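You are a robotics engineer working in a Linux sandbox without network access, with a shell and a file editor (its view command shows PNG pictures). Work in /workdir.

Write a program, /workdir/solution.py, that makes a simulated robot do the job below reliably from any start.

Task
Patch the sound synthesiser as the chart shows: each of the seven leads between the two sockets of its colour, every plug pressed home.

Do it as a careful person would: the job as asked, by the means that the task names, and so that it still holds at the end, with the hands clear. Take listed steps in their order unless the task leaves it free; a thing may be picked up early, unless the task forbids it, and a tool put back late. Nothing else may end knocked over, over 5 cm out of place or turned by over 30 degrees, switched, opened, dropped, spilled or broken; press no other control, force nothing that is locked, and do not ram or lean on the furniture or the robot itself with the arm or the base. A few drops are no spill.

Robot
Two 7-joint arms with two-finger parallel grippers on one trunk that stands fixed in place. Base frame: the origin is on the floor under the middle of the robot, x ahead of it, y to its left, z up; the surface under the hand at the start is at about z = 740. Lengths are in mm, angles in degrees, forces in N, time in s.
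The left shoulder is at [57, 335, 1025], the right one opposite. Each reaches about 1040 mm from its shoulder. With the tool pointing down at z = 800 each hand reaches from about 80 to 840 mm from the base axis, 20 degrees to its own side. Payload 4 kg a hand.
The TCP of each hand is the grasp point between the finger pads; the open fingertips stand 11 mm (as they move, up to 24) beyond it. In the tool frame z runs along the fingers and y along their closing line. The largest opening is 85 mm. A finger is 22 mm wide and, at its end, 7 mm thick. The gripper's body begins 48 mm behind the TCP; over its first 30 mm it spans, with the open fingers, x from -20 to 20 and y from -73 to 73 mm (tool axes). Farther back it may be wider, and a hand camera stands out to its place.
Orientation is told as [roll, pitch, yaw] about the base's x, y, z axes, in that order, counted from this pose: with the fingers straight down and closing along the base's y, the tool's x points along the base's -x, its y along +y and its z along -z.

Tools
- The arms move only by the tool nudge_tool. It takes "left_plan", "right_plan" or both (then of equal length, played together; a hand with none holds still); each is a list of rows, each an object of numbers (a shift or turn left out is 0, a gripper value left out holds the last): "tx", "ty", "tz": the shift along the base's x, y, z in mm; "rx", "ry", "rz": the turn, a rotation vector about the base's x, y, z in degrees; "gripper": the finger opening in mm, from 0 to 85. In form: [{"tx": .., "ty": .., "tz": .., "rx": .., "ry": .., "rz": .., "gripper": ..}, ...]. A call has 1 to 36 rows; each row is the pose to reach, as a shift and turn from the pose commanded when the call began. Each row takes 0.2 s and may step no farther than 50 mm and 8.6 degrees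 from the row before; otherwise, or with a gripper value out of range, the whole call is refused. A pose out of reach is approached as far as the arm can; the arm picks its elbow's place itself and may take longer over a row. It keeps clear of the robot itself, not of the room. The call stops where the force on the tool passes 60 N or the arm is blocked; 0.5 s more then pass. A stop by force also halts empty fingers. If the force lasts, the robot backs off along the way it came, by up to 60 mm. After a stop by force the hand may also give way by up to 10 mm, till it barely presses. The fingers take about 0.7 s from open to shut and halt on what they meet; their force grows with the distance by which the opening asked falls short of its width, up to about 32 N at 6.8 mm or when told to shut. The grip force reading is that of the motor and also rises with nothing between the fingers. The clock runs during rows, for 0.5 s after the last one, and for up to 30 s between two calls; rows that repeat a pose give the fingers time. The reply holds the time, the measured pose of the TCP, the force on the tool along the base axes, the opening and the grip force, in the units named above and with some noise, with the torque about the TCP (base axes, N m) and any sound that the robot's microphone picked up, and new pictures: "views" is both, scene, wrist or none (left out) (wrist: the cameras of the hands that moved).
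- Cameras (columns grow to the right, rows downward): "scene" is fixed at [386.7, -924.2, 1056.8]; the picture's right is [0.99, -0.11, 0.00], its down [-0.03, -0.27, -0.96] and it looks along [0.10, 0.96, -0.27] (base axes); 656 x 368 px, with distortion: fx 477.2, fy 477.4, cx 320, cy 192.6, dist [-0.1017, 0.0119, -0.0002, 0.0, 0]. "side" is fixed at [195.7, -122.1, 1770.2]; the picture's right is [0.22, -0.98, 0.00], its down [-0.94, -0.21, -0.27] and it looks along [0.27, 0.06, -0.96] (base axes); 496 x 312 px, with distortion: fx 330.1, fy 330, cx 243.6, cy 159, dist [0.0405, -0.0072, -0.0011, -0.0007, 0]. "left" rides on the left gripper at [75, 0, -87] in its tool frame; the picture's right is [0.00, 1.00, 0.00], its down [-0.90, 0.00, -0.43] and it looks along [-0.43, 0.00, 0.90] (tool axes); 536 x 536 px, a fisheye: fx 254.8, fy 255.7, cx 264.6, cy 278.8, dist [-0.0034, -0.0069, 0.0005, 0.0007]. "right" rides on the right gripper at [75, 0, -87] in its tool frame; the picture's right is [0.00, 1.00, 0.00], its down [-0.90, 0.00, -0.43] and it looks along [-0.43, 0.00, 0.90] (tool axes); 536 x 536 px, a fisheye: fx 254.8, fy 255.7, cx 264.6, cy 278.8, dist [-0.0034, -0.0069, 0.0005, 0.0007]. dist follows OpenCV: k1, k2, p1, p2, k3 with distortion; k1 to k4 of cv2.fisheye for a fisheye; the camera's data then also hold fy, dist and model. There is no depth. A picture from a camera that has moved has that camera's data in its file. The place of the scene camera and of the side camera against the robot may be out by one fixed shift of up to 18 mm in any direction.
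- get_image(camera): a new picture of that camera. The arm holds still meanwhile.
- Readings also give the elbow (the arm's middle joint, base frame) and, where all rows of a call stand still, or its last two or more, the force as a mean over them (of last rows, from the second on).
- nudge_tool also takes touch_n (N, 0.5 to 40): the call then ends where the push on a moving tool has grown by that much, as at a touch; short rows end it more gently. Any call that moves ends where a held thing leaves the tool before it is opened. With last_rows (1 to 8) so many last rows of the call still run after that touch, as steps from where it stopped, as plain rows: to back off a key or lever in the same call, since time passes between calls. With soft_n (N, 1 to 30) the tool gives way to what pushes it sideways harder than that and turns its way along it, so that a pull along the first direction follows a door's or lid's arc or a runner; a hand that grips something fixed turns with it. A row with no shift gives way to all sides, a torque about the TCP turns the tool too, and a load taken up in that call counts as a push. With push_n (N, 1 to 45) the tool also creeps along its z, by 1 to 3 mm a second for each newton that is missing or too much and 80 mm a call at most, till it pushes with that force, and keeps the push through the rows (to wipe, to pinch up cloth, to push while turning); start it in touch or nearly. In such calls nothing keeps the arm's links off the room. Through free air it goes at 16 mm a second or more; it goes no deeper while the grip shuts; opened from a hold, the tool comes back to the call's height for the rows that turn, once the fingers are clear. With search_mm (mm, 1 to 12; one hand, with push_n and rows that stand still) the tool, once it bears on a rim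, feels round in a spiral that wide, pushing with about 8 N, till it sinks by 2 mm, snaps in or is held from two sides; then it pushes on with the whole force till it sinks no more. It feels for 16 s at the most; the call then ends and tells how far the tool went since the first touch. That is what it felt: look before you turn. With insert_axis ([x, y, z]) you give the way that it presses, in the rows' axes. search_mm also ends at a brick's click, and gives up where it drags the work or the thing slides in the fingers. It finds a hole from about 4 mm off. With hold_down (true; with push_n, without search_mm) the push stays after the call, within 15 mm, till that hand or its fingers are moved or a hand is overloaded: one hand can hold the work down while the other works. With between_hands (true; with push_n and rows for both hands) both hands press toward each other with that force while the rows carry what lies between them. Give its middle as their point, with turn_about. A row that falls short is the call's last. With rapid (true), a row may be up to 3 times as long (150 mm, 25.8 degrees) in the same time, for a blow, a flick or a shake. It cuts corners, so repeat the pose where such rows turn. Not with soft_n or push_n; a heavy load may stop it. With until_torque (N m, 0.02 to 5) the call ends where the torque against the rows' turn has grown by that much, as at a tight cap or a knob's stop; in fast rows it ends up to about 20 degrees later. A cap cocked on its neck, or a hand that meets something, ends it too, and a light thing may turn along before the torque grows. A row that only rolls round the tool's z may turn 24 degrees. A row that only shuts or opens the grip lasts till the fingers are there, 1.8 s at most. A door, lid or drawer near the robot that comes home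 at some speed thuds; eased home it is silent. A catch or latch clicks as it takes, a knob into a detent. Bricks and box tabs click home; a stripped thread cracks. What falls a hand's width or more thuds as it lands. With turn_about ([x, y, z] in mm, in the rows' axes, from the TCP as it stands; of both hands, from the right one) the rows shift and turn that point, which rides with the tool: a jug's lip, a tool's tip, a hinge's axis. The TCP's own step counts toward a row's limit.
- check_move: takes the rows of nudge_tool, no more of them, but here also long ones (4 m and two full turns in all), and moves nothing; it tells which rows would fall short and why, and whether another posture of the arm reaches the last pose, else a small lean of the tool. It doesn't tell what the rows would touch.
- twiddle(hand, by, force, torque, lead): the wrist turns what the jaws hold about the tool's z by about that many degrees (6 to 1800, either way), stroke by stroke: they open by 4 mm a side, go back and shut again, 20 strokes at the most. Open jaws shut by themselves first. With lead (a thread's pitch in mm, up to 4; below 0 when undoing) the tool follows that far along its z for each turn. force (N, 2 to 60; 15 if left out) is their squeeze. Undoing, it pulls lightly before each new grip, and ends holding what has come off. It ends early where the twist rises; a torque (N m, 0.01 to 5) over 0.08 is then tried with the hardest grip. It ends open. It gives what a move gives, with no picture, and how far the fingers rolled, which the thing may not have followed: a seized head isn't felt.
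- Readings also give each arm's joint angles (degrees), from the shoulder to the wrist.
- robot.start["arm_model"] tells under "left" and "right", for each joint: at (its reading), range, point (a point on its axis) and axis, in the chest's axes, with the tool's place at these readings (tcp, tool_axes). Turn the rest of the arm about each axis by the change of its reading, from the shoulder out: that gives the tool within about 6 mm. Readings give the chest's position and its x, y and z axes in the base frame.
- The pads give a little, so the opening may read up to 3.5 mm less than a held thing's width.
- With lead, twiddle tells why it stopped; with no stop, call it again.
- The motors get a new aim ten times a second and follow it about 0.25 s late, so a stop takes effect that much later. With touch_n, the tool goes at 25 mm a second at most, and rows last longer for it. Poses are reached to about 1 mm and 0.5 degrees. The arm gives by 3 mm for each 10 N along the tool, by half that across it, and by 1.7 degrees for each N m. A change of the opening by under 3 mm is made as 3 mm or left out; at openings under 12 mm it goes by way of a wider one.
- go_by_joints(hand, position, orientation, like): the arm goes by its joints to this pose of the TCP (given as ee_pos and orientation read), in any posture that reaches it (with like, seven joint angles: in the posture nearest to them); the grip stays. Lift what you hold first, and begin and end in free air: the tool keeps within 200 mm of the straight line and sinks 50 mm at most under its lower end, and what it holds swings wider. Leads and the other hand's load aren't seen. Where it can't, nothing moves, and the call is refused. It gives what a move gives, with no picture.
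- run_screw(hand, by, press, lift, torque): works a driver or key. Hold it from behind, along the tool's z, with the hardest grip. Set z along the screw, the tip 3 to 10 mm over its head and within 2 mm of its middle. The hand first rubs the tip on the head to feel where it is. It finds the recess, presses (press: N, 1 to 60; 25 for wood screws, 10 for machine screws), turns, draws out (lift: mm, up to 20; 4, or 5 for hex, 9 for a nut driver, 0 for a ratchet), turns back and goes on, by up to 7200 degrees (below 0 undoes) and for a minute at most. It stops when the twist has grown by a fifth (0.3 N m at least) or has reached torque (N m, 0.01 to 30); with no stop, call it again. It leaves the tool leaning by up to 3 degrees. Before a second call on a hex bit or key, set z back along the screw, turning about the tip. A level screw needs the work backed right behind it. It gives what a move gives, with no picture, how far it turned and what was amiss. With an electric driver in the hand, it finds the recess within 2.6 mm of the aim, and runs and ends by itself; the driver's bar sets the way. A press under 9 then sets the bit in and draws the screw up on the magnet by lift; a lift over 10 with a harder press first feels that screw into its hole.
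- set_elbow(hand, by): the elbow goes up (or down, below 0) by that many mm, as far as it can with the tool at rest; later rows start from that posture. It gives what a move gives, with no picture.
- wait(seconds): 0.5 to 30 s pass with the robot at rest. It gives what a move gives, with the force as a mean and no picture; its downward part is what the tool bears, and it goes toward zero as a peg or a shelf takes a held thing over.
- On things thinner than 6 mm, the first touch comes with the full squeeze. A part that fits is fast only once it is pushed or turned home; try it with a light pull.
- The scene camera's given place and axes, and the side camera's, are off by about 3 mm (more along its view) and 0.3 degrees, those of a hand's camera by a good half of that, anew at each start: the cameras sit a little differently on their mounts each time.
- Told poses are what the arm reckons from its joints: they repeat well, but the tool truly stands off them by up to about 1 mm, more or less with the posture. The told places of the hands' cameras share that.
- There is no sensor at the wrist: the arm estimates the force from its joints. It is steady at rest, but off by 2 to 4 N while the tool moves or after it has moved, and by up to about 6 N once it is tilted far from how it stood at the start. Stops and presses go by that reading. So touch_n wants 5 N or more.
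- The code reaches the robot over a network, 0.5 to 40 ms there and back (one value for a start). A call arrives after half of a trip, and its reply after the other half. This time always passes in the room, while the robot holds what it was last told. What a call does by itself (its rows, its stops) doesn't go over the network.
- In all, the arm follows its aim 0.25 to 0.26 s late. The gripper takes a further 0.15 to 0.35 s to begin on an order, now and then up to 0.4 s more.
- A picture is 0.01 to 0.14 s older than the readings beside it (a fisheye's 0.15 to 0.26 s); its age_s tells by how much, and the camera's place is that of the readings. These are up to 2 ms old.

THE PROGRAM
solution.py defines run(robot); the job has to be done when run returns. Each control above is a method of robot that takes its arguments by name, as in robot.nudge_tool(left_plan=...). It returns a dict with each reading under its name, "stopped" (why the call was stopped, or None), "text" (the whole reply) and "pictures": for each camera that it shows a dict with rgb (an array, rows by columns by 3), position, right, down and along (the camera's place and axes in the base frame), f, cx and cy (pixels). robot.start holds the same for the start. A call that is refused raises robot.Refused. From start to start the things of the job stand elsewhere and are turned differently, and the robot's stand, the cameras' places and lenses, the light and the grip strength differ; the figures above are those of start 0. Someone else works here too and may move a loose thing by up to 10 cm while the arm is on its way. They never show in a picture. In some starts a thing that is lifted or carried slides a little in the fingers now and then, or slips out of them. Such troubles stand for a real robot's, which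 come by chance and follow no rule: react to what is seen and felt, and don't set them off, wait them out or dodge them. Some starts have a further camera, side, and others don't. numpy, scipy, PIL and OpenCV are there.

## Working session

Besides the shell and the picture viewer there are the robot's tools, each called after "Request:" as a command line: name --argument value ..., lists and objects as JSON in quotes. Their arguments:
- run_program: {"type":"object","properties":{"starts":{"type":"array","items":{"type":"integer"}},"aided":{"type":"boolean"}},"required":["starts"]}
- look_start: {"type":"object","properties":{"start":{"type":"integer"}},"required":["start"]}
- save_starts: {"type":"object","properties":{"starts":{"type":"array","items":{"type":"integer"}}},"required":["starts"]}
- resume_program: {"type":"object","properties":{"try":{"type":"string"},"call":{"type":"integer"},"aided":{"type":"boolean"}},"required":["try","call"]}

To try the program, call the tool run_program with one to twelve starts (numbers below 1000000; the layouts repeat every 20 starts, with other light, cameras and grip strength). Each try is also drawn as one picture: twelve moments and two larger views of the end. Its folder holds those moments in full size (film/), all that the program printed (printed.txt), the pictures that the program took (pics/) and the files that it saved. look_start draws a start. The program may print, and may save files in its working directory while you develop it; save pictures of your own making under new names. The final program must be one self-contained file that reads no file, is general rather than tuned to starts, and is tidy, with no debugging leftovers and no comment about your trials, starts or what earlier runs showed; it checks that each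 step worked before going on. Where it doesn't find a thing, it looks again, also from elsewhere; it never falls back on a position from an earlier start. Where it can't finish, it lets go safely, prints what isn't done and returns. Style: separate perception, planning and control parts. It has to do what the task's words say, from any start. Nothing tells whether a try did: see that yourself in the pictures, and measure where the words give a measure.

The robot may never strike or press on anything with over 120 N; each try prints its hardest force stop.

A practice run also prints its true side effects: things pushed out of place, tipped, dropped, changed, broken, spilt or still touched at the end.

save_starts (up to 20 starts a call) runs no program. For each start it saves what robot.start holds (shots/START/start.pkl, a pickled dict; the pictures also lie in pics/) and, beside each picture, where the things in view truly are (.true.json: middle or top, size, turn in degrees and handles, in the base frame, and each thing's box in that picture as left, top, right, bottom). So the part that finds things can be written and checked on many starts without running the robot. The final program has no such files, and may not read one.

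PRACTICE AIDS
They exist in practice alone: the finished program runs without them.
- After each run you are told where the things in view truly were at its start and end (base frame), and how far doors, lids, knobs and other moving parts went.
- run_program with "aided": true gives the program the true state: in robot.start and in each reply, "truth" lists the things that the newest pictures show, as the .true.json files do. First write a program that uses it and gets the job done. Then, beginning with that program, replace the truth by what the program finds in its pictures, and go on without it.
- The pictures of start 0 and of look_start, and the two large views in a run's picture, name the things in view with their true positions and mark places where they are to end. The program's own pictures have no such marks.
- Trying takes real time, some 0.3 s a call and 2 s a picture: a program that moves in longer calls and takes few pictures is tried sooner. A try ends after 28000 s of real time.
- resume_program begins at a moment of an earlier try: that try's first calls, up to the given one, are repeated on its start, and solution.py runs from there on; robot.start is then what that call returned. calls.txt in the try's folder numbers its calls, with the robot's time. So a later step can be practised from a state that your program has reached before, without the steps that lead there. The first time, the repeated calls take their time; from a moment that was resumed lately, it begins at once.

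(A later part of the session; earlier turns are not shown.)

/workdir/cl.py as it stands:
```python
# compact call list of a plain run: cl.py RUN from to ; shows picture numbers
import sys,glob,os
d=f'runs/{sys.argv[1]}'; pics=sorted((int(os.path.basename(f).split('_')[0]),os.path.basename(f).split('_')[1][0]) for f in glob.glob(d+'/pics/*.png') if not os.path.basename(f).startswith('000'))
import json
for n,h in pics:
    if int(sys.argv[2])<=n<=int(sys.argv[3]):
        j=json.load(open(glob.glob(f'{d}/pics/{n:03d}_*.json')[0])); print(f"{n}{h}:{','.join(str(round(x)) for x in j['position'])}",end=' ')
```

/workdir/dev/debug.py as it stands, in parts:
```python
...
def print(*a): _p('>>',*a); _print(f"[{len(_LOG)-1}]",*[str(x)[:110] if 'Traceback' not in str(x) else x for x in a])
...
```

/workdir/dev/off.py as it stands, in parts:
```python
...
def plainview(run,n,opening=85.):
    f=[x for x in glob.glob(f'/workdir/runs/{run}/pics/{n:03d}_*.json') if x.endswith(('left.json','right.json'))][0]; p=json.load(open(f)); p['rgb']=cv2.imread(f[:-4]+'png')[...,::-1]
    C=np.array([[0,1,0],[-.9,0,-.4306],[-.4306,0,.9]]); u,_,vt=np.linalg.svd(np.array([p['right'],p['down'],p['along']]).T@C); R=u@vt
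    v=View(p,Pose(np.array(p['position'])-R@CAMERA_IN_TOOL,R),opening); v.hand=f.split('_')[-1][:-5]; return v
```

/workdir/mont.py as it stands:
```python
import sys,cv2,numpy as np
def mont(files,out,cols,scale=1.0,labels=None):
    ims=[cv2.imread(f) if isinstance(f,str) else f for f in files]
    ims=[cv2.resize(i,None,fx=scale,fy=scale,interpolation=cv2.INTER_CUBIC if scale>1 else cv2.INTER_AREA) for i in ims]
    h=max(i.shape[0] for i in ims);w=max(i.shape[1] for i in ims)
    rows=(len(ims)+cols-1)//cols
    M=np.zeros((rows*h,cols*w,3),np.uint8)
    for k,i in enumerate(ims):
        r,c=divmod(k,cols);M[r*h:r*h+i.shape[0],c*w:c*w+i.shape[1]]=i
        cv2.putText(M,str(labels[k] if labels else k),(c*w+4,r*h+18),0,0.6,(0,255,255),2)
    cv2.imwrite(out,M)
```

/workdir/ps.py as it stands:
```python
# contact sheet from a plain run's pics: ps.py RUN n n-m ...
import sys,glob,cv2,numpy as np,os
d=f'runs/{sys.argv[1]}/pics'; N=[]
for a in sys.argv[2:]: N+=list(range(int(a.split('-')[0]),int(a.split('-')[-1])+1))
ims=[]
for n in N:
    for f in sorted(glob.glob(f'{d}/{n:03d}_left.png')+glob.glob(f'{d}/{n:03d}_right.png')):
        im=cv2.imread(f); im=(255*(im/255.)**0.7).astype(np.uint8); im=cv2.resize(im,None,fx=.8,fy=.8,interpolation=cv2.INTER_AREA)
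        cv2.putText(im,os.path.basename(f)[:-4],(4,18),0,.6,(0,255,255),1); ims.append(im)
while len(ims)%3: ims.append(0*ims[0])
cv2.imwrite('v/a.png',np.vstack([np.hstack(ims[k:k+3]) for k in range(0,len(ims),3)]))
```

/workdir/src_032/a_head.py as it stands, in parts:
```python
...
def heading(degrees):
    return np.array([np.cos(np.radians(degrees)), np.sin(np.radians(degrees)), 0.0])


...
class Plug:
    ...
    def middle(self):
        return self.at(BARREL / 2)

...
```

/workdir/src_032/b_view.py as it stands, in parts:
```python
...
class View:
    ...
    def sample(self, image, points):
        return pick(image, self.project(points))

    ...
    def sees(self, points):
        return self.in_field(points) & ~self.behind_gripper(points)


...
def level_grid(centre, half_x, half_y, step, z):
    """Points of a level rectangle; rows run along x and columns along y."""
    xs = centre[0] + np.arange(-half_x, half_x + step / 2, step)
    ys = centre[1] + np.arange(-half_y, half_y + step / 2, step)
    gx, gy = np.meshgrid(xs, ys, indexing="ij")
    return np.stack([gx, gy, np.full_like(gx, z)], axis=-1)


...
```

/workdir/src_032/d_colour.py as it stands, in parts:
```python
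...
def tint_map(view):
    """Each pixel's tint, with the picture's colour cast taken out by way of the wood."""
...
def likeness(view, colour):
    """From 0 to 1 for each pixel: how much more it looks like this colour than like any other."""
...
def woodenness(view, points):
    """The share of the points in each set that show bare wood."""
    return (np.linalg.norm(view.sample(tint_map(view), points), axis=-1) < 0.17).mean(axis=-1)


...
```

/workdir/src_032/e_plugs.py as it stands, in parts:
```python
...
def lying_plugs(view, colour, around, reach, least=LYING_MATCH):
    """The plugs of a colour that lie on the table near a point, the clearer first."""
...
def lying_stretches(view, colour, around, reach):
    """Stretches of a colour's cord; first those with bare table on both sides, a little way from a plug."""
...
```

Request:
run_program --starts '[41,42,43,44,45,46,48,49,51,53,75,77]' --aided false

```text
start 41: the program ran to its end; ended at 679 s after 501 calls; force stops 0; side effects: none; picture: runs/032_start41/film.png
truly, at the start (base frame, mm): red patch lead middle [561.0, 233.0, 742.0]; red plug middle [520.0, 138.0, 746.0], turned 169.0 degrees; red plug middle [561.0, 129.0, 746.0], turned -11.0 degrees; yellow patch lead middle [394.0, -481.0, 742.0]; yellow plug middle [394.0, -376.0, 746.0], turned 168.0 degrees; yellow plug middle [436.0, -385.0, 746.0], turned 168.0 degrees; green patch lead middle [336.0, 207.0, 742.0]; green plug middle [260.0, 136.0, 746.0], turned -37.0 degrees; green plug middle [294.0, 112.0, 746.0], turned -37.0 degrees; blue patch lead middle [566.0, -419.0, 742.0]; blue plug middle [497.0, -341.0, 746.0], turned 30.0 degrees; blue plug middle [533.0, -320.0, 746.0], turned 30.0 degrees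; orange patch lead middle [301.0, -72.0, 742.0]; orange plug middle [254.0, 22.0, 746.0], turned -165.0 degrees; orange plug middle [295.0, 32.0, 746.0], turned -165.0 degrees; purple patch lead middle [416.0, 264.0, 743.0]
truly, at the end (base frame, mm): red patch lead middle [528.0, 12.0, 806.0]; red plug middle [482.0, 45.0, 795.0], turned -116.0 degrees; red plug middle [479.0, -9.0, 795.0], turned 102.0 degrees; yellow patch lead middle [512.0, -15.0, 820.0]; yellow plug middle [477.0, -63.0, 795.0], turned 112.0 degrees; yellow plug middle [445.0, -8.0, 795.0], turned -106.0 degrees; green patch lead middle [475.0, -86.0, 828.0]; green plug middle [412.0, -6.0, 795.0], turned -117.0 degrees; green plug middle [439.0, -170.0, 795.0], turned 61.0 degrees; blue patch lead middle [494.0, -34.0, 829.0]; blue plug middle [441.0, -116.0, 795.0], turned 97.0 degrees; blue plug middle [448.0, 46.0, 795.0], turned -109.0 degrees; orange patch lead middle [509.0, -64.0, 824.0]; orange plug middle [475.0, -117.0, 795.0], turned 104.0 degrees; orange plug middle [443.0, -62.0, 795.0], turned -102.0 degrees; purple patch lead middle [489.0, -118.0, 825.0]
white lead: the right hand fell short by 23 mm and 1 degrees
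All seven leads are patched.

start 42: the program ran to its end; ended at 630 s after 458 calls; force stops 0; side effects: none; picture: runs/032_start42/film.png
truly, at the start (base frame, mm): red patch lead middle [631.0, 322.0, 742.0]; red plug middle [608.0, 220.0, 746.0], turned 179.0 degrees; red plug middle [650.0, 220.0, 746.0], turned -1.0 degrees; yellow patch lead middle [453.0, -277.0, 742.0]; yellow plug middle [456.0, -172.0, 746.0], turned 167.0 degrees; yellow plug middle [497.0, -182.0, 746.0], turned 166.0 degrees; green patch lead middle [465.0, 334.0, 742.0]; green plug middle [447.0, 231.0, 746.0], turned 1.0 degrees; green plug middle [489.0, 232.0, 746.0], turned 1.0 degrees; blue patch lead middle [715.0, -417.0, 742.0]; blue plug middle [660.0, -328.0, 746.0], turned 20.0 degrees; blue plug middle [699.0, -314.0, 746.0], turned 20.0 degrees; orange patch lead middle [443.0, 7.0, 742.0]; orange plug middle [459.0, 111.0, 746.0], turned 159.0 degrees; orange plug middle [498.0, 96.0, 746.0], turned 160.0 degrees; purple patch lead middle [543.0, 287.0, 742.0]
truly, at the end (base frame, mm): red patch lead middle [686.0, 58.0, 806.0]; red plug middle [637.0, 88.0, 795.0], turned -111.0 degrees; red plug middle [639.0, 34.0, 795.0], turned 108.0 degrees; yellow patch lead middle [673.0, 30.0, 822.0]; yellow plug middle [640.0, -20.0, 795.0], turned 107.0 degrees; yellow plug middle [605.0, 33.0, 795.0], turned -97.0 degrees; green patch lead middle [638.0, -42.0, 836.0]; green plug middle [571.0, 32.0, 795.0], turned -113.0 degrees; green plug middle [609.0, -129.0, 795.0], turned 105.0 degrees; blue patch lead middle [655.0, 10.0, 832.0]; blue plug middle [607.0, -75.0, 795.0], turned 113.0 degrees; blue plug middle [603.0, 87.0, 795.0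], turned -104.0 degrees; orange patch lead middle [673.0, -19.0, 828.0]; orange plug middle [641.0, -74.0, 795.0], turned 114.0 degrees; orange plug middle [606.0, -21.0, 795.0], turned -102.0 degrees; purple patch lead middle [654.0, -75.0, 832.0]
All seven leads are patched.

start 43: the program ran to its end; ended at 626 s after 458 calls; force stops 0; side effects: none; picture: runs/032_start43/film.png
truly, at the start (base frame, mm): red patch lead middle [526.0, 231.0, 742.0]; red plug middle [552.0, 130.0, 746.0], turned 24.0 degrees; red plug middle [589.0, 148.0, 746.0], turned -152.0 degrees; yellow patch lead middle [465.0, -464.0, 742.0]; yellow plug middle [455.0, -360.0, 746.0], turned 174.0 degrees; yellow plug middle [497.0, -365.0, 746.0], turned 174.0 degrees; green patch lead middle [392.0, 230.0, 742.0]; green plug middle [363.0, 130.0, 746.0], turned -5.0 degrees; green plug middle [404.0, 126.0, 746.0], turned -5.0 degrees; blue patch lead middle [559.0, -471.0, 742.0]; blue plug middle [568.0, -367.0, 746.0], turned -17.0 degrees; blue plug middle [608.0, -379.0, 746.0], turned -16.0 degrees; orange patch lead middle [318.0, -196.0, 742.0]; orange plug middle [360.0, -101.0, 746.0], turned -36.0 degrees; orange plug middle [394.0, -125.0, 746.0], turned -36.0 degrees; purple patch lead middle [456.0, 262.0, 744.0]
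truly, at the end (base frame, mm): red patch lead middle [596.0, 0.0, 806.0]; red plug middle [544.0, 25.0, 795.0], turned -106.0 degrees; red plug middle [552.0, -28.0, 795.0], turned 105.0 degrees; yellow patch lead middle [585.0, -28.0, 822.0]; yellow plug middle [559.0, -81.0, 795.0], turned 117.0 degrees; yellow plug middle [518.0, -33.0, 795.0], turned -103.0 degrees; green patch lead middle [560.0, -104.0, 837.0]; green plug middle [484.0, -38.0, 795.0], turned -108.0 degrees; green plug middle [541.0, -193.0, 795.0], turned 107.0 degrees; blue patch lead middle [570.0, -50.0, 831.0]; blue plug middle [534.0, -140.0, 795.0], turned 117.0 degrees; blue plug middle [510.0, 21.0, 795.0], turned -105.0 degrees; orange patch lead middle [592.0, -76.0, 829.0]; orange plug middle [567.0, -135.0, 795.0], turned 117.0 degrees; orange plug middle [526.0, -86.0, 795.0], turned -97.0 degrees; purple patch lead middle [580.0, -135.0, 833.0]
All seven leads are patched.

start 44: the program ran to its end; ended at 645 s after 477 calls; force stops 0; side effects: none; picture: runs/032_start44/film.png
truly, at the start (base frame, mm): red patch lead middle [604.0, 303.0, 742.0]; red plug middle [551.0, 213.0, 746.0], turned 161.0 degrees; red plug middle [590.0, 199.0, 746.0], turned -19.0 degrees; yellow patch lead middle [417.0, -405.0, 742.0]; yellow plug middle [418.0, -296.0, 746.0], turned -4.0 degrees; yellow plug middle [451.0, -312.0, 746.0], turned 171.0 degrees; green patch lead middle [354.0, 286.0, 742.0]; green plug middle [331.0, 185.0, 746.0], turned -1.0 degrees; green plug middle [373.0, 184.0, 746.0], turned -1.0 degrees; blue patch lead middle [513.0, -397.0, 742.0]; blue plug middle [507.0, -294.0, 746.0], turned -6.0 degrees; blue plug middle [548.0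, -299.0, 746.0], turned -11.0 degrees; orange patch lead middle [304.0, -133.0, 742.0]; orange plug middle [303.0, -29.0, 746.0], turned 169.0 degrees; orange plug middle [344.0, -37.0, 746.0], turned 169.0 degrees; purple patch lead middle [498.0, 277.0, 742.0]
truly, at the end (base frame, mm): red patch lead middle [553.0, 53.0, 806.0]; red plug middle [500.0, 79.0, 795.0], turned -109.0 degrees; red plug middle [509.0, 26.0, 795.0], turned 102.0 degrees; yellow patch lead middle [543.0, 28.0, 826.0]; yellow plug middle [519.0, -27.0, 795.0], turned 112.0 degrees; yellow plug middle [476.0, 20.0, 795.0], turned -108.0 degrees; green patch lead middle [521.0, -50.0, 838.0]; green plug middle [442.0, 14.0, 795.0], turned -106.0 degrees; green plug middle [505.0, -139.0, 795.0], turned 102.0 degrees; blue patch lead middle [529.0, 4.0, 835.0]; blue plug middle [495.0, -86.0, 795.0], turned 113.0 degrees; blue plug middle [466.0, 73.0, 795.0], turned -105.0 degrees; orange patch lead middle [553.0, -23.0, 831.0]; orange plug middle [529.0, -80.0, 795.0], turned 111.0 degrees; orange plug middle [486.0, -33.0, 795.0], turned -94.0 degrees; purple patch lead middle [540.0, -82.0, 832.0]
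purple lead: stopped in row 13 (left hand): the held thing left the tool; the commanded pose is now the measured one
purple lead: the left fingers missed, and shut to 0.0 mm
All seven leads are patched.

start 45: the program ran to its end; ended at 646 s after 463 calls; force stops 0; side effects: none; picture: runs/032_start45/film.png
truly, at the start (base frame, mm): red patch lead middle [480.0, 235.0, 743.0]; red plug middle [532.0, 140.0, 746.0], turned 73.0 degrees; red plug middle [563.0, 175.0, 746.0], turned 132.0 degrees; yellow patch lead middle [417.0, -344.0, 742.0]; yellow plug middle [355.0, -261.0, 746.0], turned -155.0 degrees; yellow plug middle [393.0, -243.0, 746.0], turned -155.0 degrees; green patch lead middle [312.0, 262.0, 742.0]; green plug middle [278.0, 164.0, 746.0], turned -7.0 degrees; green plug middle [320.0, 158.0, 746.0], turned -7.0 degrees; blue patch lead middle [589.0, -440.0, 742.0]; blue plug middle [557.0, -341.0, 746.0], turned 6.0 degrees; blue plug middle [599.0, -336.0, 746.0], turned 6.0 degrees; orange patch lead middle [379.0, -184.0, 742.0]; orange plug middle [354.0, -108.0, 746.0], turned -141.0 degrees; orange plug middle [386.0, -82.0, 746.0], turned 40.0 degrees; purple patch lead middle [495.0, 222.0, 744.0]
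truly, at the end (base frame, mm): red patch lead middle [586.0, -5.0, 804.0]; red plug middle [541.0, 29.0, 795.0], turned -111.0 degrees; red plug middle [538.0, -25.0, 795.0], turned 107.0 degrees; yellow patch lead middle [567.0, -22.0, 827.0]; yellow plug middle [534.0, -79.0, 795.0], turned 117.0 degrees; yellow plug middle [504.0, -23.0, 795.0], turned -99.0 degrees; green patch lead middle [531.0, -101.0, 837.0]; green plug middle [470.0, -21.0, 795.0], turned -112.0 degrees; green plug middle [493.0, -185.0, 795.0], turned 95.0 degrees; blue patch lead middle [551.0, -48.0, 832.0]; blue plug middle [497.0, -131.0, 795.0], turned 118.0 degrees; blue plug middle [507.0, 31.0, 795.0], turned -102.0 degrees; orange patch lead middle [509.0, -85.0, 811.0]; orange plug middle [531.0, -133.0, 795.0], turned -180.0 degrees; orange plug middle [500.0, -77.0, 795.0], turned 176.0 degrees; purple patch lead middle [541.0, -133.0, 836.0]
All seven leads are patched.

start 46: the program ran to its end; ended at 626 s after 454 calls; force stops 0; side effects: none; picture: runs/032_start46/film.png
truly, at the start (base frame, mm): red patch lead middle [722.0, 164.0, 742.0]; red plug middle [656.0, 83.0, 746.0], turned 152.0 degrees; red plug middle [693.0, 64.0, 746.0], turned -28.0 degrees; yellow patch lead middle [445.0, -384.0, 742.0]; yellow plug middle [420.0, -281.0, 746.0], turned 160.0 degrees; yellow plug middle [459.0, -295.0, 746.0], turned -20.0 degrees; green patch lead middle [474.0, 192.0, 742.0]; green plug middle [429.0, 98.0, 746.0], turned -15.0 degrees; green plug middle [469.0, 88.0, 746.0], turned -15.0 degrees; blue patch lead middle [708.0, -401.0, 742.0]; blue plug middle [742.0, -303.0, 746.0], turned -31.0 degrees; blue plug middle [778.0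, -324.0, 746.0], turned -31.0 degrees; orange patch lead middle [418.0, -114.0, 742.0]; orange plug middle [443.0, -13.0, 746.0], turned 155.0 degrees; orange plug middle [481.0, -31.0, 746.0], turned 155.0 degrees; purple patch lead middle [555.0, 215.0, 742.0]
truly, at the end (base frame, mm): red patch lead middle [671.0, -64.0, 802.0]; red plug middle [626.0, -32.0, 795.0], turned -115.0 degrees; red plug middle [624.0, -86.0, 795.0], turned 106.0 degrees; yellow patch lead middle [646.0, -82.0, 825.0]; yellow plug middle [623.0, -139.0, 795.0], turned -129.0 degrees; yellow plug middle [590.0, -84.0, 795.0], turned -55.0 degrees; green patch lead middle [619.0, -160.0, 838.0]; green plug middle [556.0, -83.0, 795.0], turned -110.0 degrees; green plug middle [585.0, -246.0, 795.0], turned 100.0 degrees; blue patch lead middle [637.0, -110.0, 826.0]; blue plug middle [587.0, -192.0, 795.0], turned 114.0 degrees; blue plug middle [592.0, -31.0, 795.0], turned -112.0 degrees; orange patch lead middle [653.0, -145.0, 816.0]; orange plug middle [621.0, -194.0, 795.0], turned 112.0 degrees; orange plug middle [589.0, -138.0, 795.0], turned -102.0 degrees; purple patch lead middle [633.0, -193.0, 829.0]
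All seven leads are patched.

start 48: the program ran to its end; ended at 627 s after 456 calls; force stops 0; side effects: none; picture: runs/032_start48/film.png
truly, at the start (base frame, mm): red patch lead middle [619.0, 353.0, 742.0]; red plug middle [573.0, 260.0, 746.0], turned 165.0 degrees; red plug middle [613.0, 249.0, 746.0], turned -15.0 degrees; yellow patch lead middle [368.0, -246.0, 746.0]; yellow plug middle [369.0, -143.0, 746.0], turned 164.0 degrees; yellow plug middle [410.0, -153.0, 746.0], turned -13.0 degrees; green patch lead middle [387.0, 345.0, 742.0]; green plug middle [394.0, 241.0, 746.0], turned 16.0 degrees; green plug middle [434.0, 252.0, 746.0], turned 15.0 degrees; blue patch lead middle [534.0, -348.0, 742.0]; blue plug middle [569.0, -250.0, 746.0], turned -31.0 degrees; blue plug middle [605.0, -271.0, 746.0], turned -31.0 degrees; orange patch lead middle [389.0, -94.0, 742.0]; orange plug middle [366.0, -16.0, 746.0], turned -165.0 degrees; orange plug middle [406.0, -5.0, 746.0], turned -165.0 degrees; purple patch lead middle [523.0, 366.0, 742.0]
truly, at the end (base frame, mm): red patch lead middle [602.0, 116.0, 803.0]; red plug middle [556.0, 147.0, 795.0], turned -111.0 degrees; red plug middle [555.0, 93.0, 795.0], turned 105.0 degrees; yellow patch lead middle [586.0, 97.0, 823.0]; yellow plug middle [554.0, 39.0, 795.0], turned 115.0 degrees; yellow plug middle [521.0, 94.0, 795.0], turned -97.0 degrees; green patch lead middle [552.0, 18.0, 834.0]; green plug middle [487.0, 95.0, 795.0], turned -99.0 degrees; green plug middle [518.0, -68.0, 795.0], turned 96.0 degrees; blue patch lead middle [568.0, 64.0, 830.0]; blue plug middle [519.0, -14.0, 795.0], turned 110.0 degrees; blue plug middle [522.0, 148.0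, 795.0], turned -108.0 degrees; orange patch lead middle [577.0, 43.0, 820.0]; orange plug middle [553.0, -15.0, 795.0], turned 151.0 degrees; orange plug middle [520.0, 40.0, 795.0], turned -149.0 degrees; purple patch lead middle [564.0, -14.0, 831.0]
All seven leads are patched.

start 49: the program ran to its end; ended at 630 s after 448 calls; force stops 0; side effects: none; picture: runs/032_start49/film.png
truly, at the start (base frame, mm): red patch lead middle [645.0, 184.0, 742.0]; red plug middle [641.0, 80.0, 746.0], turned -170.0 degrees; red plug middle [683.0, 87.0, 746.0], turned 10.0 degrees; yellow patch lead middle [463.0, -443.0, 742.0]; yellow plug middle [404.0, -357.0, 746.0], turned -157.0 degrees; yellow plug middle [442.0, -341.0, 746.0], turned -157.0 degrees; green patch lead middle [271.0, 243.0, 742.0]; green plug middle [289.0, 141.0, 746.0], turned 22.0 degrees; green plug middle [328.0, 156.0, 746.0], turned 21.0 degrees; blue patch lead middle [576.0, -464.0, 742.0]; blue plug middle [543.0, -365.0, 746.0], turned 7.0 degrees; blue plug middle [585.0, -360.0, 746.0], turned 7.0 degrees; orange patch lead middle [265.0, -172.0, 742.0]; orange plug middle [290.0, -70.0, 746.0], turned -26.0 degrees; orange plug middle [328.0, -89.0, 746.0], turned -26.0 degrees; purple patch lead middle [408.0, 232.0, 742.0]
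truly, at the end (base frame, mm): red patch lead middle [534.0, -1.0, 806.0]; red plug middle [482.0, 25.0, 795.0], turned -111.0 degrees; red plug middle [490.0, -28.0, 795.0], turned 103.0 degrees; yellow patch lead middle [524.0, -28.0, 825.0]; yellow plug middle [497.0, -82.0, 795.0], turned 114.0 degrees; yellow plug middle [456.0, -33.0, 795.0], turned -102.0 degrees; green patch lead middle [496.0, -102.0, 837.0]; green plug middle [423.0, -37.0, 795.0], turned -113.0 degrees; green plug middle [479.0, -193.0, 795.0], turned 127.0 degrees; blue patch lead middle [509.0, -51.0, 835.0]; blue plug middle [471.0, -140.0, 795.0], turned 108.0 degrees; blue plug middle [449.0, 21.0, 795.0], turned -102.0 degrees; orange patch lead middle [529.0, -76.0, 831.0]; orange plug middle [505.0, -135.0, 795.0], turned 119.0 degrees; orange plug middle [464.0, -86.0, 795.0], turned -97.0 degrees; purple patch lead middle [520.0, -136.0, 834.0]
All seven leads are patched.

start 51: the program ran to its end; ended at 1387 s after 1273 calls; force stops 0; side effects: none; picture: runs/032_start51/film.png
truly, at the start (base frame, mm): red patch lead middle [666.0, 270.0, 742.0]; red plug middle [606.0, 185.0, 746.0], turned 156.0 degrees; red plug middle [644.0, 168.0, 746.0], turned -24.0 degrees; yellow patch lead middle [462.0, -390.0, 742.0]; yellow plug middle [402.0, -304.0, 746.0], turned -157.0 degrees; yellow plug middle [441.0, -287.0, 746.0], turned -167.0 degrees; green patch lead middle [371.0, 302.0, 743.0]; green plug middle [329.0, 206.0, 746.0], turned -13.0 degrees; green plug middle [370.0, 197.0, 746.0], turned 105.0 degrees; blue patch lead middle [417.0, -266.0, 746.0]; blue plug middle [393.0, -165.0, 746.0], turned -2.0 degrees; blue plug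 middle [435.0, -166.0, 746.0], turned 177.0 degrees; orange patch lead middle [398.0, -172.0, 742.0]; orange plug middle [388.0, -68.0, 746.0], turned 174.0 degrees; orange plug middle [429.0, -73.0, 746.0], turned 174.0 degrees; purple patch lead middle [358.0, 174.0, 742.0]
truly, at the end (base frame, mm): red patch lead middle [614.0, 35.0, 805.0]; red plug middle [565.0, 71.0, 795.0], turned -98.0 degrees; red plug middle [563.0, 17.0, 795.0], turned 97.0 degrees; yellow patch lead middle [598.0, 12.0, 826.0]; yellow plug middle [562.0, -37.0, 795.0], turned 103.0 degrees; yellow plug middle [529.0, 18.0, 795.0], turned -96.0 degrees; green patch lead middle [559.0, -59.0, 839.0]; green plug middle [496.0, 19.0, 795.0], turned -118.0 degrees; green plug middle [525.0, -144.0, 795.0], turned 103.0 degrees; blue patch lead middle [501.0, -431.0, 743.0]; blue plug middle [434.0, -359.0, 746.0], turned -151.0 degrees; blue plug middle [442.0, -348.0, 746.0], turned -141.0 degrees; orange patch lead middle [595.0, -36.0, 834.0]; orange plug middle [560.0, -91.0, 795.0], turned 107.0 degrees; orange plug middle [528.0, -36.0, 795.0], turned -102.0 degrees; purple patch lead middle [573.0, -93.0, 835.0]
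blue lead: no part of the lead lies within reach
blue lead: no part of the lead lies within reach
blue lead: no part of the lead lies within reach
blue lead: the fingers came down on something
blue lead: the fingers came down on something
blue lead: the fingers came down on something
blue lead: no part of the lead lies within reach
blue lead: no part of the lead lies within reach
blue lead: no part of the lead lies within reach
blue lead: the fingers came down on something
blue lead: the fingers came down on something
blue lead: no part of the lead lies within reach
blue lead: no part of the lead lies within reach
blue lead: no part of the lead lies within reach
blue lead: the fingers came down on something
blue lead: the fingers came down on something
blue lead: no part of the lead lies within reach
blue lead: no part of the lead lies within reach
blue lead: no part of the lead lies within reach
blue lead: the fingers came down on something
blue lead: the fingers came down on something
blue lead: the fingers came down on something
blue lead: no part of the lead lies within reach
blue lead: no part of the lead lies within reach
blue lead: no part of the lead lies within reach
blue lead: the fingers came down on something
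blue lead: the fingers came down on something
blue lead: no part of the lead lies within reach
blue lead: no part of the lead lies within reach
blue lead: no part of the lead lies within reach
blue lead: the fingers came down on something
blue lead: the fingers came down on something
blue lead: no part of the lead lies within reach
blue lead: no part of the lead lies within reach
blue lead: no part of the lead lies within reach
blue lead: the fingers came down on something
blue lead: the fingers came down on something
blue lead: the fingers came down on something
blue lead: no part of the lead lies within reach
blue lead: no part of the lead lies within reach
blue lead: no part of the lead lies within reach
blue lead: the fingers came down on something
blue lead: the fingers came down on something
blue lead: no part of the lead lies within reach
blue lead: no part of the lead lies within reach
blue lead: no part of the lead lies within reach
blue lead: the fingers came down on something
blue lead: the fingers came down on something
blue lead: no part of the lead lies within reach
blue lead: no part of the lead lies within reach
blue lead: no part of the lead lies within reach
blue lead: the fingers came down on something
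Not patched: blue

start 53: the program ran to its end; ended at 644 s after 479 calls; force stops 0; side effects: none; picture: runs/032_start53/film.png
truly, at the start (base frame, mm): red patch lead middle [616.0, 232.0, 742.0]; red plug middle [602.0, 128.0, 746.0], turned -176.0 degrees; red plug middle [644.0, 132.0, 746.0], turned 4.0 degrees; yellow patch lead middle [422.0, -451.0, 742.0]; yellow plug middle [391.0, -352.0, 746.0], turned -174.0 degrees; yellow plug middle [433.0, -347.0, 746.0], turned -174.0 degrees; green patch lead middle [214.0, 255.0, 742.0]; green plug middle [237.0, 153.0, 746.0], turned 25.0 degrees; green plug middle [275.0, 170.0, 746.0], turned 24.0 degrees; blue patch lead middle [579.0, -465.0, 742.0]; blue plug middle [521.0, -378.0, 746.0], turned 22.0 degrees; blue plug middle [560.0, -363.0, 746.0], turned 22.0 degrees; orange patch lead middle [369.0, -104.0, 742.0]; orange plug middle [319.0, -17.0, 746.0], turned -153.0 degrees; orange plug middle [356.0, 2.0, 746.0], turned 28.0 degrees; purple patch lead middle [377.0, 280.0, 742.0]
truly, at the end (base frame, mm): red patch lead middle [544.0, 1.0, 806.0]; red plug middle [496.0, 30.0, 795.0], turned -113.0 degrees; red plug middle [497.0, -24.0, 795.0], turned 109.0 degrees; yellow patch lead middle [531.0, -26.0, 825.0]; yellow plug middle [499.0, -78.0, 795.0], turned 114.0 degrees; yellow plug middle [463.0, -25.0, 795.0], turned -102.0 degrees; green patch lead middle [499.0, -102.0, 837.0]; green plug middle [429.0, -26.0, 795.0], turned -116.0 degrees; green plug middle [468.0, -187.0, 795.0], turned 79.0 degrees; blue patch lead middle [514.0, -47.0, 833.0]; blue plug middle [466.0, -133.0, 795.0], turned 109.0 degrees; blue plug middle [462.0, 29.0,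 795.0], turned -105.0 degrees; orange patch lead middle [530.0, -86.0, 811.0]; orange plug middle [500.0, -132.0, 795.0], turned 109.0 degrees; orange plug middle [465.0, -79.0, 795.0], turned -93.0 degrees; purple patch lead middle [512.0, -132.0, 818.0]
All seven leads are patched.

start 75: the program ran to its end; ended at 705 s after 536 calls; force stops 0; side effects: none; picture: runs/032_start75/film.png
truly, at the start (base frame, mm): red patch lead middle [572.0, 337.0, 744.0]; red plug middle [601.0, 237.0, 746.0], turned 30.0 degrees; red plug middle [642.0, 259.0, 746.0], turned 33.0 degrees; yellow patch lead middle [492.0, -375.0, 742.0]; yellow plug middle [518.0, -274.0, 746.0], turned 156.0 degrees; yellow plug middle [553.0, -291.0, 746.0], turned 154.0 degrees; green patch lead middle [473.0, 359.0, 742.0]; green plug middle [417.0, 272.0, 746.0], turned -21.0 degrees; green plug middle [456.0, 256.0, 746.0], turned -21.0 degrees; blue patch lead middle [665.0, -328.0, 742.0]; blue plug middle [665.0, -224.0, 746.0], turned -12.0 degrees; blue plug middle [706.0, -232.0, 746.0], turned -12.0 degrees; orange patch lead middle [433.0, -117.0, 742.0]; orange plug middle [391.0, -21.0, 746.0], turned -168.0 degrees; orange plug middle [432.0, -13.0, 746.0], turned -168.0 degrees; purple patch lead middle [577.0, 355.0, 743.0]
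truly, at the end (base frame, mm): red patch lead middle [635.0, 141.0, 850.0]; red plug middle [581.0, 100.0, 795.0], turned 138.0 degrees; red plug middle [579.0, 154.0, 795.0], turned -136.0 degrees; yellow patch lead middle [608.0, 108.0, 841.0]; yellow plug middle [582.0, 46.0, 795.0], turned 116.0 degrees; yellow plug middle [547.0, 99.0, 795.0], turned -103.0 degrees; green patch lead middle [580.0, 24.0, 839.0]; green plug middle [513.0, 98.0, 795.0], turned -111.0 degrees; green plug middle [551.0, -63.0, 795.0], turned 106.0 degrees; blue patch lead middle [596.0, 77.0, 845.0]; blue plug middle [549.0, -9.0, 795.0], turned 116.0 degrees; blue plug middle [545.0, 153.0, 795.0], turned -107.0 degrees; orange patch lead middle [612.0, 44.0, 818.0]; orange plug middle [583.0, -8.0, 795.0], turned 115.0 degrees; orange plug middle [548.0, 45.0, 795.0], turned -101.0 degrees; purple patch lead middle [587.0, 6.0, 846.0]
red lead: the plug moved as it was taken
purple lead: the fingers came down on something
purple lead: the fingers came down on something
purple lead: no part of the lead lies within reach
All seven leads are patched.

start 77: the program ran to its end; ended at 617 s after 442 calls; force stops 0; side effects: none; picture: runs/032_start77/film.png
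truly, at the start (base frame, mm): red patch lead middle [720.0, 413.0, 742.0]; red plug middle [670.0, 321.0, 746.0], turned 163.0 degrees; red plug middle [710.0, 309.0, 746.0], turned -17.0 degrees; yellow patch lead middle [392.0, -180.0, 743.0]; yellow plug middle [407.0, -76.0, 746.0], turned -18.0 degrees; yellow plug middle [446.0, -92.0, 746.0], turned 161.0 degrees; green patch lead middle [501.0, 384.0, 743.0]; green plug middle [427.0, 311.0, 746.0], turned -32.0 degrees; green plug middle [461.0, 287.0, 746.0], turned -35.0 degrees; blue patch lead middle [588.0, -283.0, 742.0]; blue plug middle [610.0, -182.0, 746.0], turned -24.0 degrees; blue plug middle [649.0, -199.0, 746.0], turned -24.0 degrees; orange patch lead middle [381.0, 30.0, 742.0]; orange plug middle [420.0, 127.0, 746.0], turned 146.0 degrees; orange plug middle [455.0, 104.0, 746.0], turned -37.0 degrees; purple patch lead middle [512.0, 390.0, 745.0]
truly, at the end (base frame, mm): red patch lead middle [691.0, 172.0, 806.0]; red plug middle [641.0, 200.0, 795.0], turned -113.0 degrees; red plug middle [646.0, 146.0, 795.0], turned 103.0 degrees; yellow patch lead middle [679.0, 145.0, 822.0]; yellow plug middle [651.0, 92.0, 795.0], turned 119.0 degrees; yellow plug middle [612.0, 143.0, 795.0], turned -111.0 degrees; green patch lead middle [651.0, 69.0, 836.0]; green plug middle [578.0, 140.0, 795.0], turned -109.0 degrees; green plug middle [628.0, -18.0, 795.0], turned 100.0 degrees; blue patch lead middle [663.0, 123.0, 832.0]; blue plug middle [622.0, 35.0, 795.0], turned 123.0 degrees; blue plug middle [607.0, 197.0, 795.0], turned -117.0 degrees; orange patch lead middle [685.0, 95.0, 829.0]; orange plug middle [656.0, 39.0, 795.0], turned 111.0 degrees; orange plug middle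 [617.0, 89.0, 795.0], turned -96.0 degrees; purple patch lead middle [669.0, 37.0, 833.0]
All seven leads are patched.
```

View /workdir/runs/032_start51/film.png

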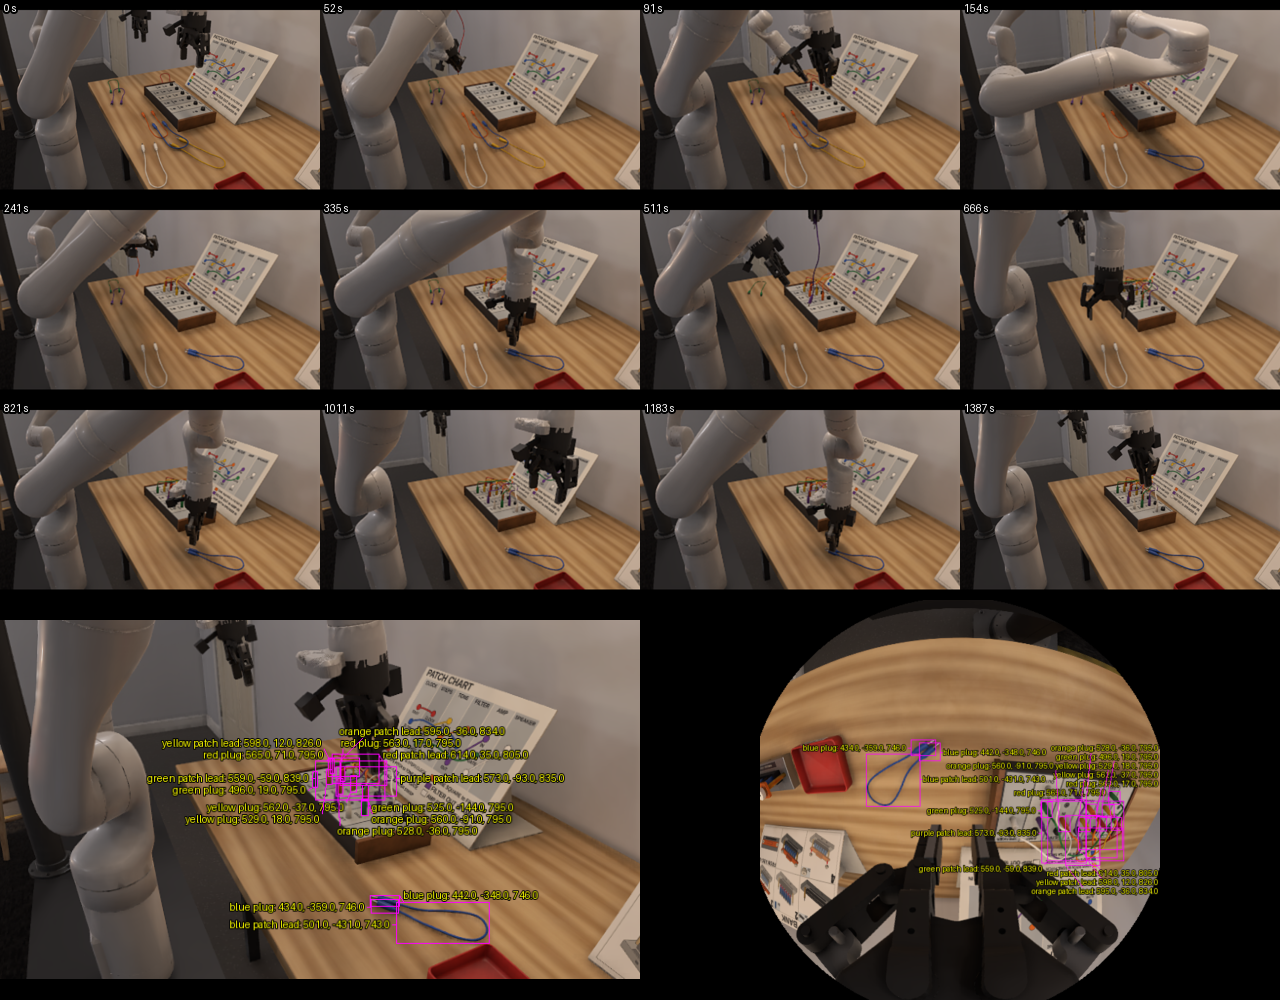

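```bash
cd /workdir; python3 cl.py 032_start51 0 330 | cut -c1-3800
```

```text
3l:373,-60,1092 5l:443,227,1071 6r:441,-353,1071 9l:599,160,981 11l:578,120,892 22r:351,-96,1007 24r:351,-96,1007 26r:351,-96,1007 28r:351,-96,1007 31r:262,25,980 33r:262,25,980 36r:336,18,921 49l:352,-32,1007 51l:352,-32,1007 53l:247,-136,982 55l:247,-136,982 59l:419,-90,908 62r:443,-18,863 72r:415,-26,879 75l:448,111,861 84l:421,123,882 87r:392,-282,982 89r:372,-240,891 97l:352,-32,1007 99l:352,-32,1007 101l:352,-32,1007 103l:352,-32,1007 106l:266,-148,985 108l:266,-148,984 111l:341,-145,922 118r:350,-94,1008 120r:350,-94,1008 122r:252,12,981 124r:252,12,981 128r:417,-31,911 130r:441,-72,861 137r:441,-71,858 145r:409,-81,877 147l:412,59,862 157l:383,70,875 160r:391,-46,981 162r:394,2,892 171l:351,-32,1007 174l:351,-32,1007 176l:351,-32,1007 178l:351,-32,1007 180l:266,-146,985 182l:267,-145,986 184l:267,-145,986 186l:267,-145,986 190l:343,-145,925 196r:350,-95,1008 198r:350,-95,1008 200r:251,9,978 202r:251,8,978 205r:415,-38,910 208r:438,-127,857 217r:408,-135,875 220l:412,5,864 227l:383,17,879 229r:393,-142,981 232l:441,226,1071 233r:441,-353,1072 235r:418,-335,980 237r:392,-298,892 247l:442,226,1071 248r:441,-353,1071 250l:372,46,1062 251r:370,-174,1061 253l:562,266,1101 254r:561,-394,1100 256l:361,336,1091 257r:361,-463,1092 259l:442,226,1071 260r:442,-353,1072 262l:372,46,1062 263r:371,-173,1061 265l:562,267,1101 266r:561,-394,1101 269l:362,335,1091 270r:362,-463,1092 272l:445,228,1071 273r:443,-352,1070 275l:374,47,1062 276r:373,-173,1062 278l:564,268,1101 279r:564,-393,1101 281l:364,336,1092 282r:362,-462,1092 284l:444,227,1071 285r:444,-352,1071 287r:421,-333,981 290r:392,-298,891 299l:444,227,1071 300r:444,-352,1071 302r:423,-332,981 304r:394,-296,890 314l:444,228,1071 315r:443,-352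,1071 317l:373,47,1061 318r:373,-172,1061 320l:564,268,1100 321r:563,-393,1101 323l:364,337,1092 324r:363,-462,1092 326l:445,227,1071 327r:444,-352,1071 330l:373,47,1061 
```

```bash
cd /workdir && python3 ps.py 032_start51 87 89 235 237 248 287 290 302 304
```

```text
(no output)
```

View /workdir/v/a.png

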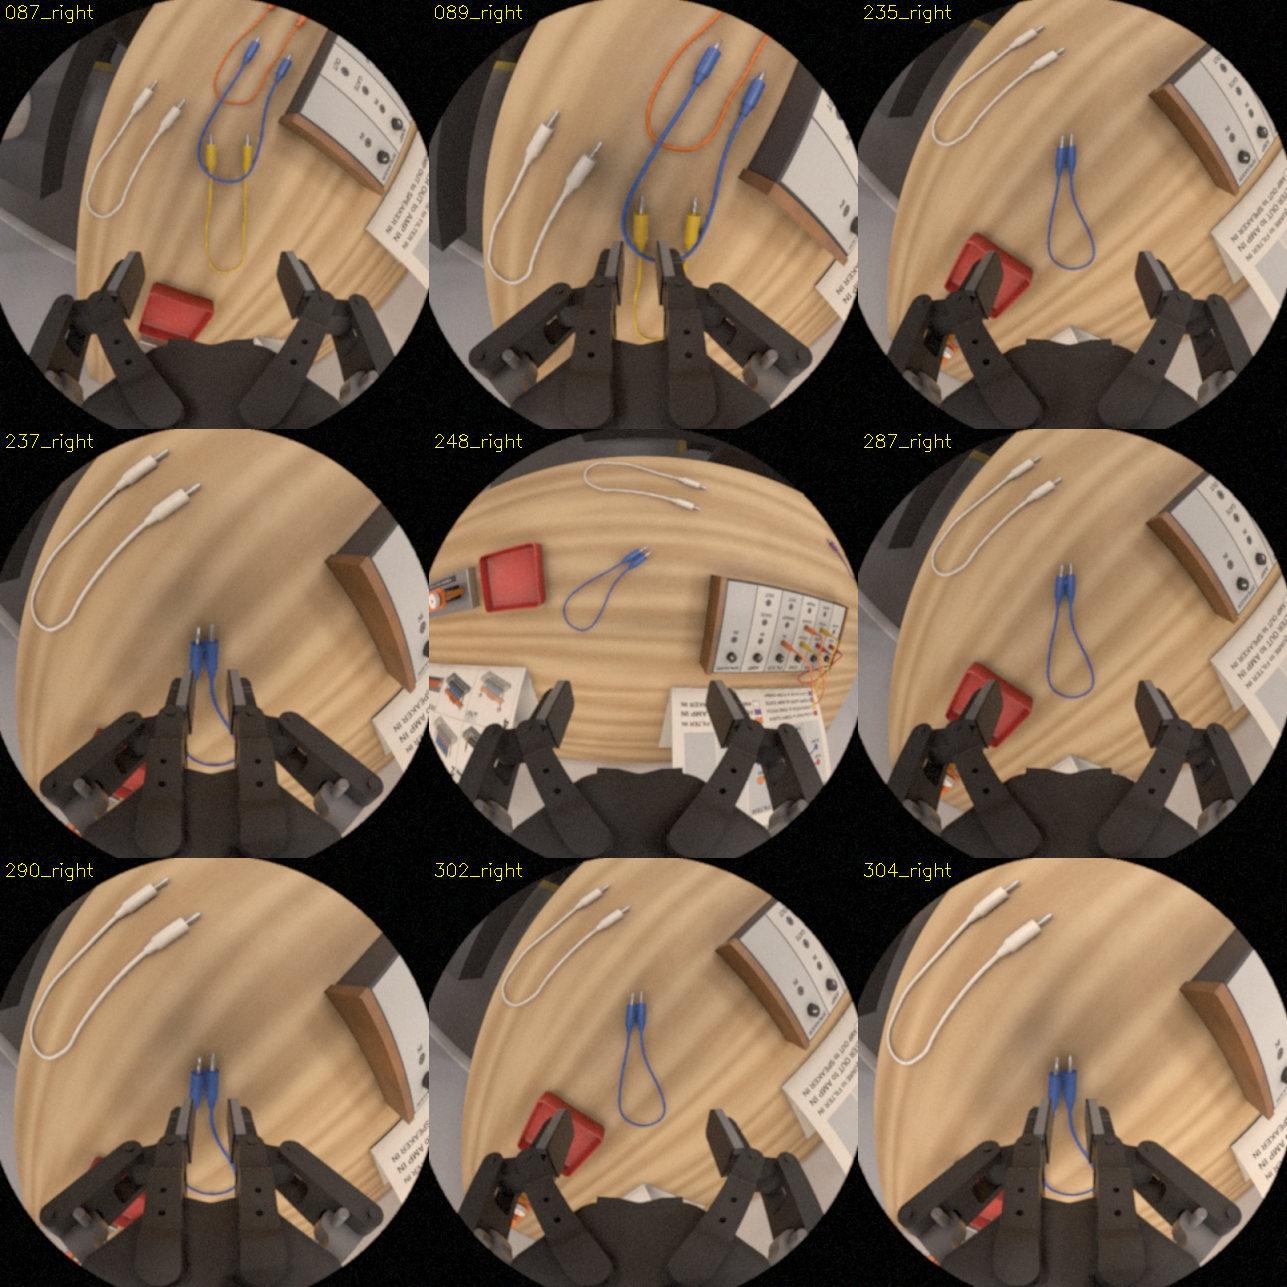

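```bash
cd /workdir && cat src/d_colour.py | sed -n 1,60p; cat > /tmp/t1.py <<'E'
exec(open('/workdir/dev/off.py').read())
run='032_start51'
for n in (248,257,254,235,237):
    v=plainview(run,n)
    like=likeness(v,'blue')
    r=lying_stretches(v,'blue',v.position,320.)
    grid=level_grid((500,-430),80,80,2.0,741.6).reshape(-1,3)
    s=v.sample(like,grid)*v.sees(grid)
    print(n,len(r),[(p.middle.round(),round(p.score,2),round(p.inset)) for p in r[:2]],np.sort(s)[::-1][[0,20,50,100,200]].round(2))
E
python3 /tmp/t1.py
```

```text
# ======================================================================================
# Perception: colours
# ======================================================================================

# Tints are (log red - log green, log blue - log green), counted from the table's wood.
WOOD_TINT = np.array([0.255, -0.335], np.float32)
TINTS = {"red": (0.70, 0.18), "yellow": (0.01, -0.72), "orange": (0.45, -0.36), "blue": (-0.47, 0.82),
         "purple": (0.14, 0.88), "green": (-0.76, -0.12), "white": (-0.18, 0.26)}
BACKGROUND_TINTS = [(0.0, 0.0), (0.08, -0.08)]


def tint_map(view):
    """Each pixel's tint, with the picture's colour cast taken out by way of the wood."""
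    if "tint" not in view.maps:
        tint = view.log[..., ::2] - view.log[..., 1:2]
        lit = tint[::3, ::3][view.light[::3, ::3] > np.log(45.0)]
        wood = WOOD_TINT
        for _ in range(6):
            near = lit[np.linalg.norm(lit - wood, axis=1) < 0.13]
            wood = near.mean(axis=0) if len(near) > 300 else wood
        view.maps["tint"] = tint - wood
    return view.maps["tint"]


def likeness(view, colour):
    """From 0 to 1 for each pixel: how much more it looks like this colour than like any other."""
    if colour not in view.maps:
        tint, own = tint_map(view), np.array(TINTS[colour], np.float32)
        rivals = np.array(BACKGROUND_TINTS + [t for name, t in TINTS.items() if name != colour], np.float32)
        ways = (own - rivals) / ((own - rivals) ** 2).sum(axis=1, keepdims=True)
        margin = (tint @ ways.T - (ways * (own + rivals) / 2).sum(axis=1)).min(axis=2)
        result = np.clip(0.5 + 1.5 * margin, 0.0, 1.0)
        if colour == "white":
            usual = np.percentile(view.light[100:-100:3, 100:-100:3], 70)
            result *= np.clip(1.0 + (view.light - usual + 0.45) / 0.35, 0.0, 1.0)
        view.maps[colour] = result.astype(np.float32)
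    return view.maps[colour]


def woodenness(view, points):
    """The share of the points in each set that show bare wood."""
    return (np.linalg.norm(view.sample(tint_map(view), points), axis=-1) < 0.17).mean(axis=-1)


# ======================================================================================
# Perception: the chart
# ======================================================================================

CHART_HALF_WIDTH, CHART_LENGTH, CHART_LEAN = 215.0, 300.0, 27.0
CHART_DOTS = np.array([[63.6 * (column - 2.5), 201.0 - 40.0 * row, 0.0] for column, row in SOCKETS])


def chart_pose(x, y, z, yaw, lean):
    """The chart's frame: from the middle of its lower edge, x to the right and y up its face."""
    up = np.sin(np.radians(lean)) * heading(yaw) + np.cos(np.radians(lean)) * Z
    right = heading(yaw - 90.0)
    return Pose(np.array([x, y, z], float), np.c_[right, up, np.cross(right, up)])

248 0 [] [1.   1.   1.   0.99 0.31]
257 0 [] [1.   1.   1.   0.98 0.15]
254 0 [] [1.   1.   1.   0.99 0.21]
235 3 [(array([ 464., -425.,  742.]), np.float64(0.6), 73), (array([ 478., -397.,  742.]), np.float64(0.57), 57)] [1.   1.   1.   1.   0.58]
237 4 [(array([ 470., -390.,  742.]), np.float64(0.76), 100), (array([ 454., -374.,  742.]), np.float64(0.54), 100)] [1.   1.   1.   1.   0.54]
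```

```bash
cd /workdir && cat > /tmp/t1.py <<'E'
exec(open('/workdir/dev/off.py').read())
run='032_start51'
ims=[]
for n in (248,257,235):
    v=plainview(run,n); colour='blue'
    like=likeness(v,colour)
    grid=level_grid((480,-400),90,90,0.5,741.6)
    rgb=v.sample(v.rgb.astype(np.float32),grid); l=v.sample(like,grid)
    w=(np.linalg.norm(v.sample(tint_map(v),grid),axis=-1)<0.17)
    ims.append(np.vstack([rgb[...,::-1],np.dstack([l*255]*3),np.dstack([w*255.]*3)]).astype(np.uint8))
    g=grid[::4,::4].reshape(-1,3); ways=np.array([heading(d) for d in range(0,180,10)])
    a=v.sample(like,g)>0.6; wd=woodenness(v,g[:,None]+9.0*ways[::3]); print(n,a.sum(),(a&(wd>0.4)).sum(),[ (p.middle.round(),round(p.score,2)) for p in lying_plugs(v,colour,v.position,380,0.65)])
cv2.imwrite('v/a.png',np.hstack(ims))
E
python3 /tmp/t1.py
```

```text
248 154 39 [(array([ 435., -359.,  746.]), 0.66)]
257 153 29 [(array([ 439., -357.,  746.]), 0.78)]
235 201 84 [(array([ 438., -357.,  746.]), 0.85)]
```

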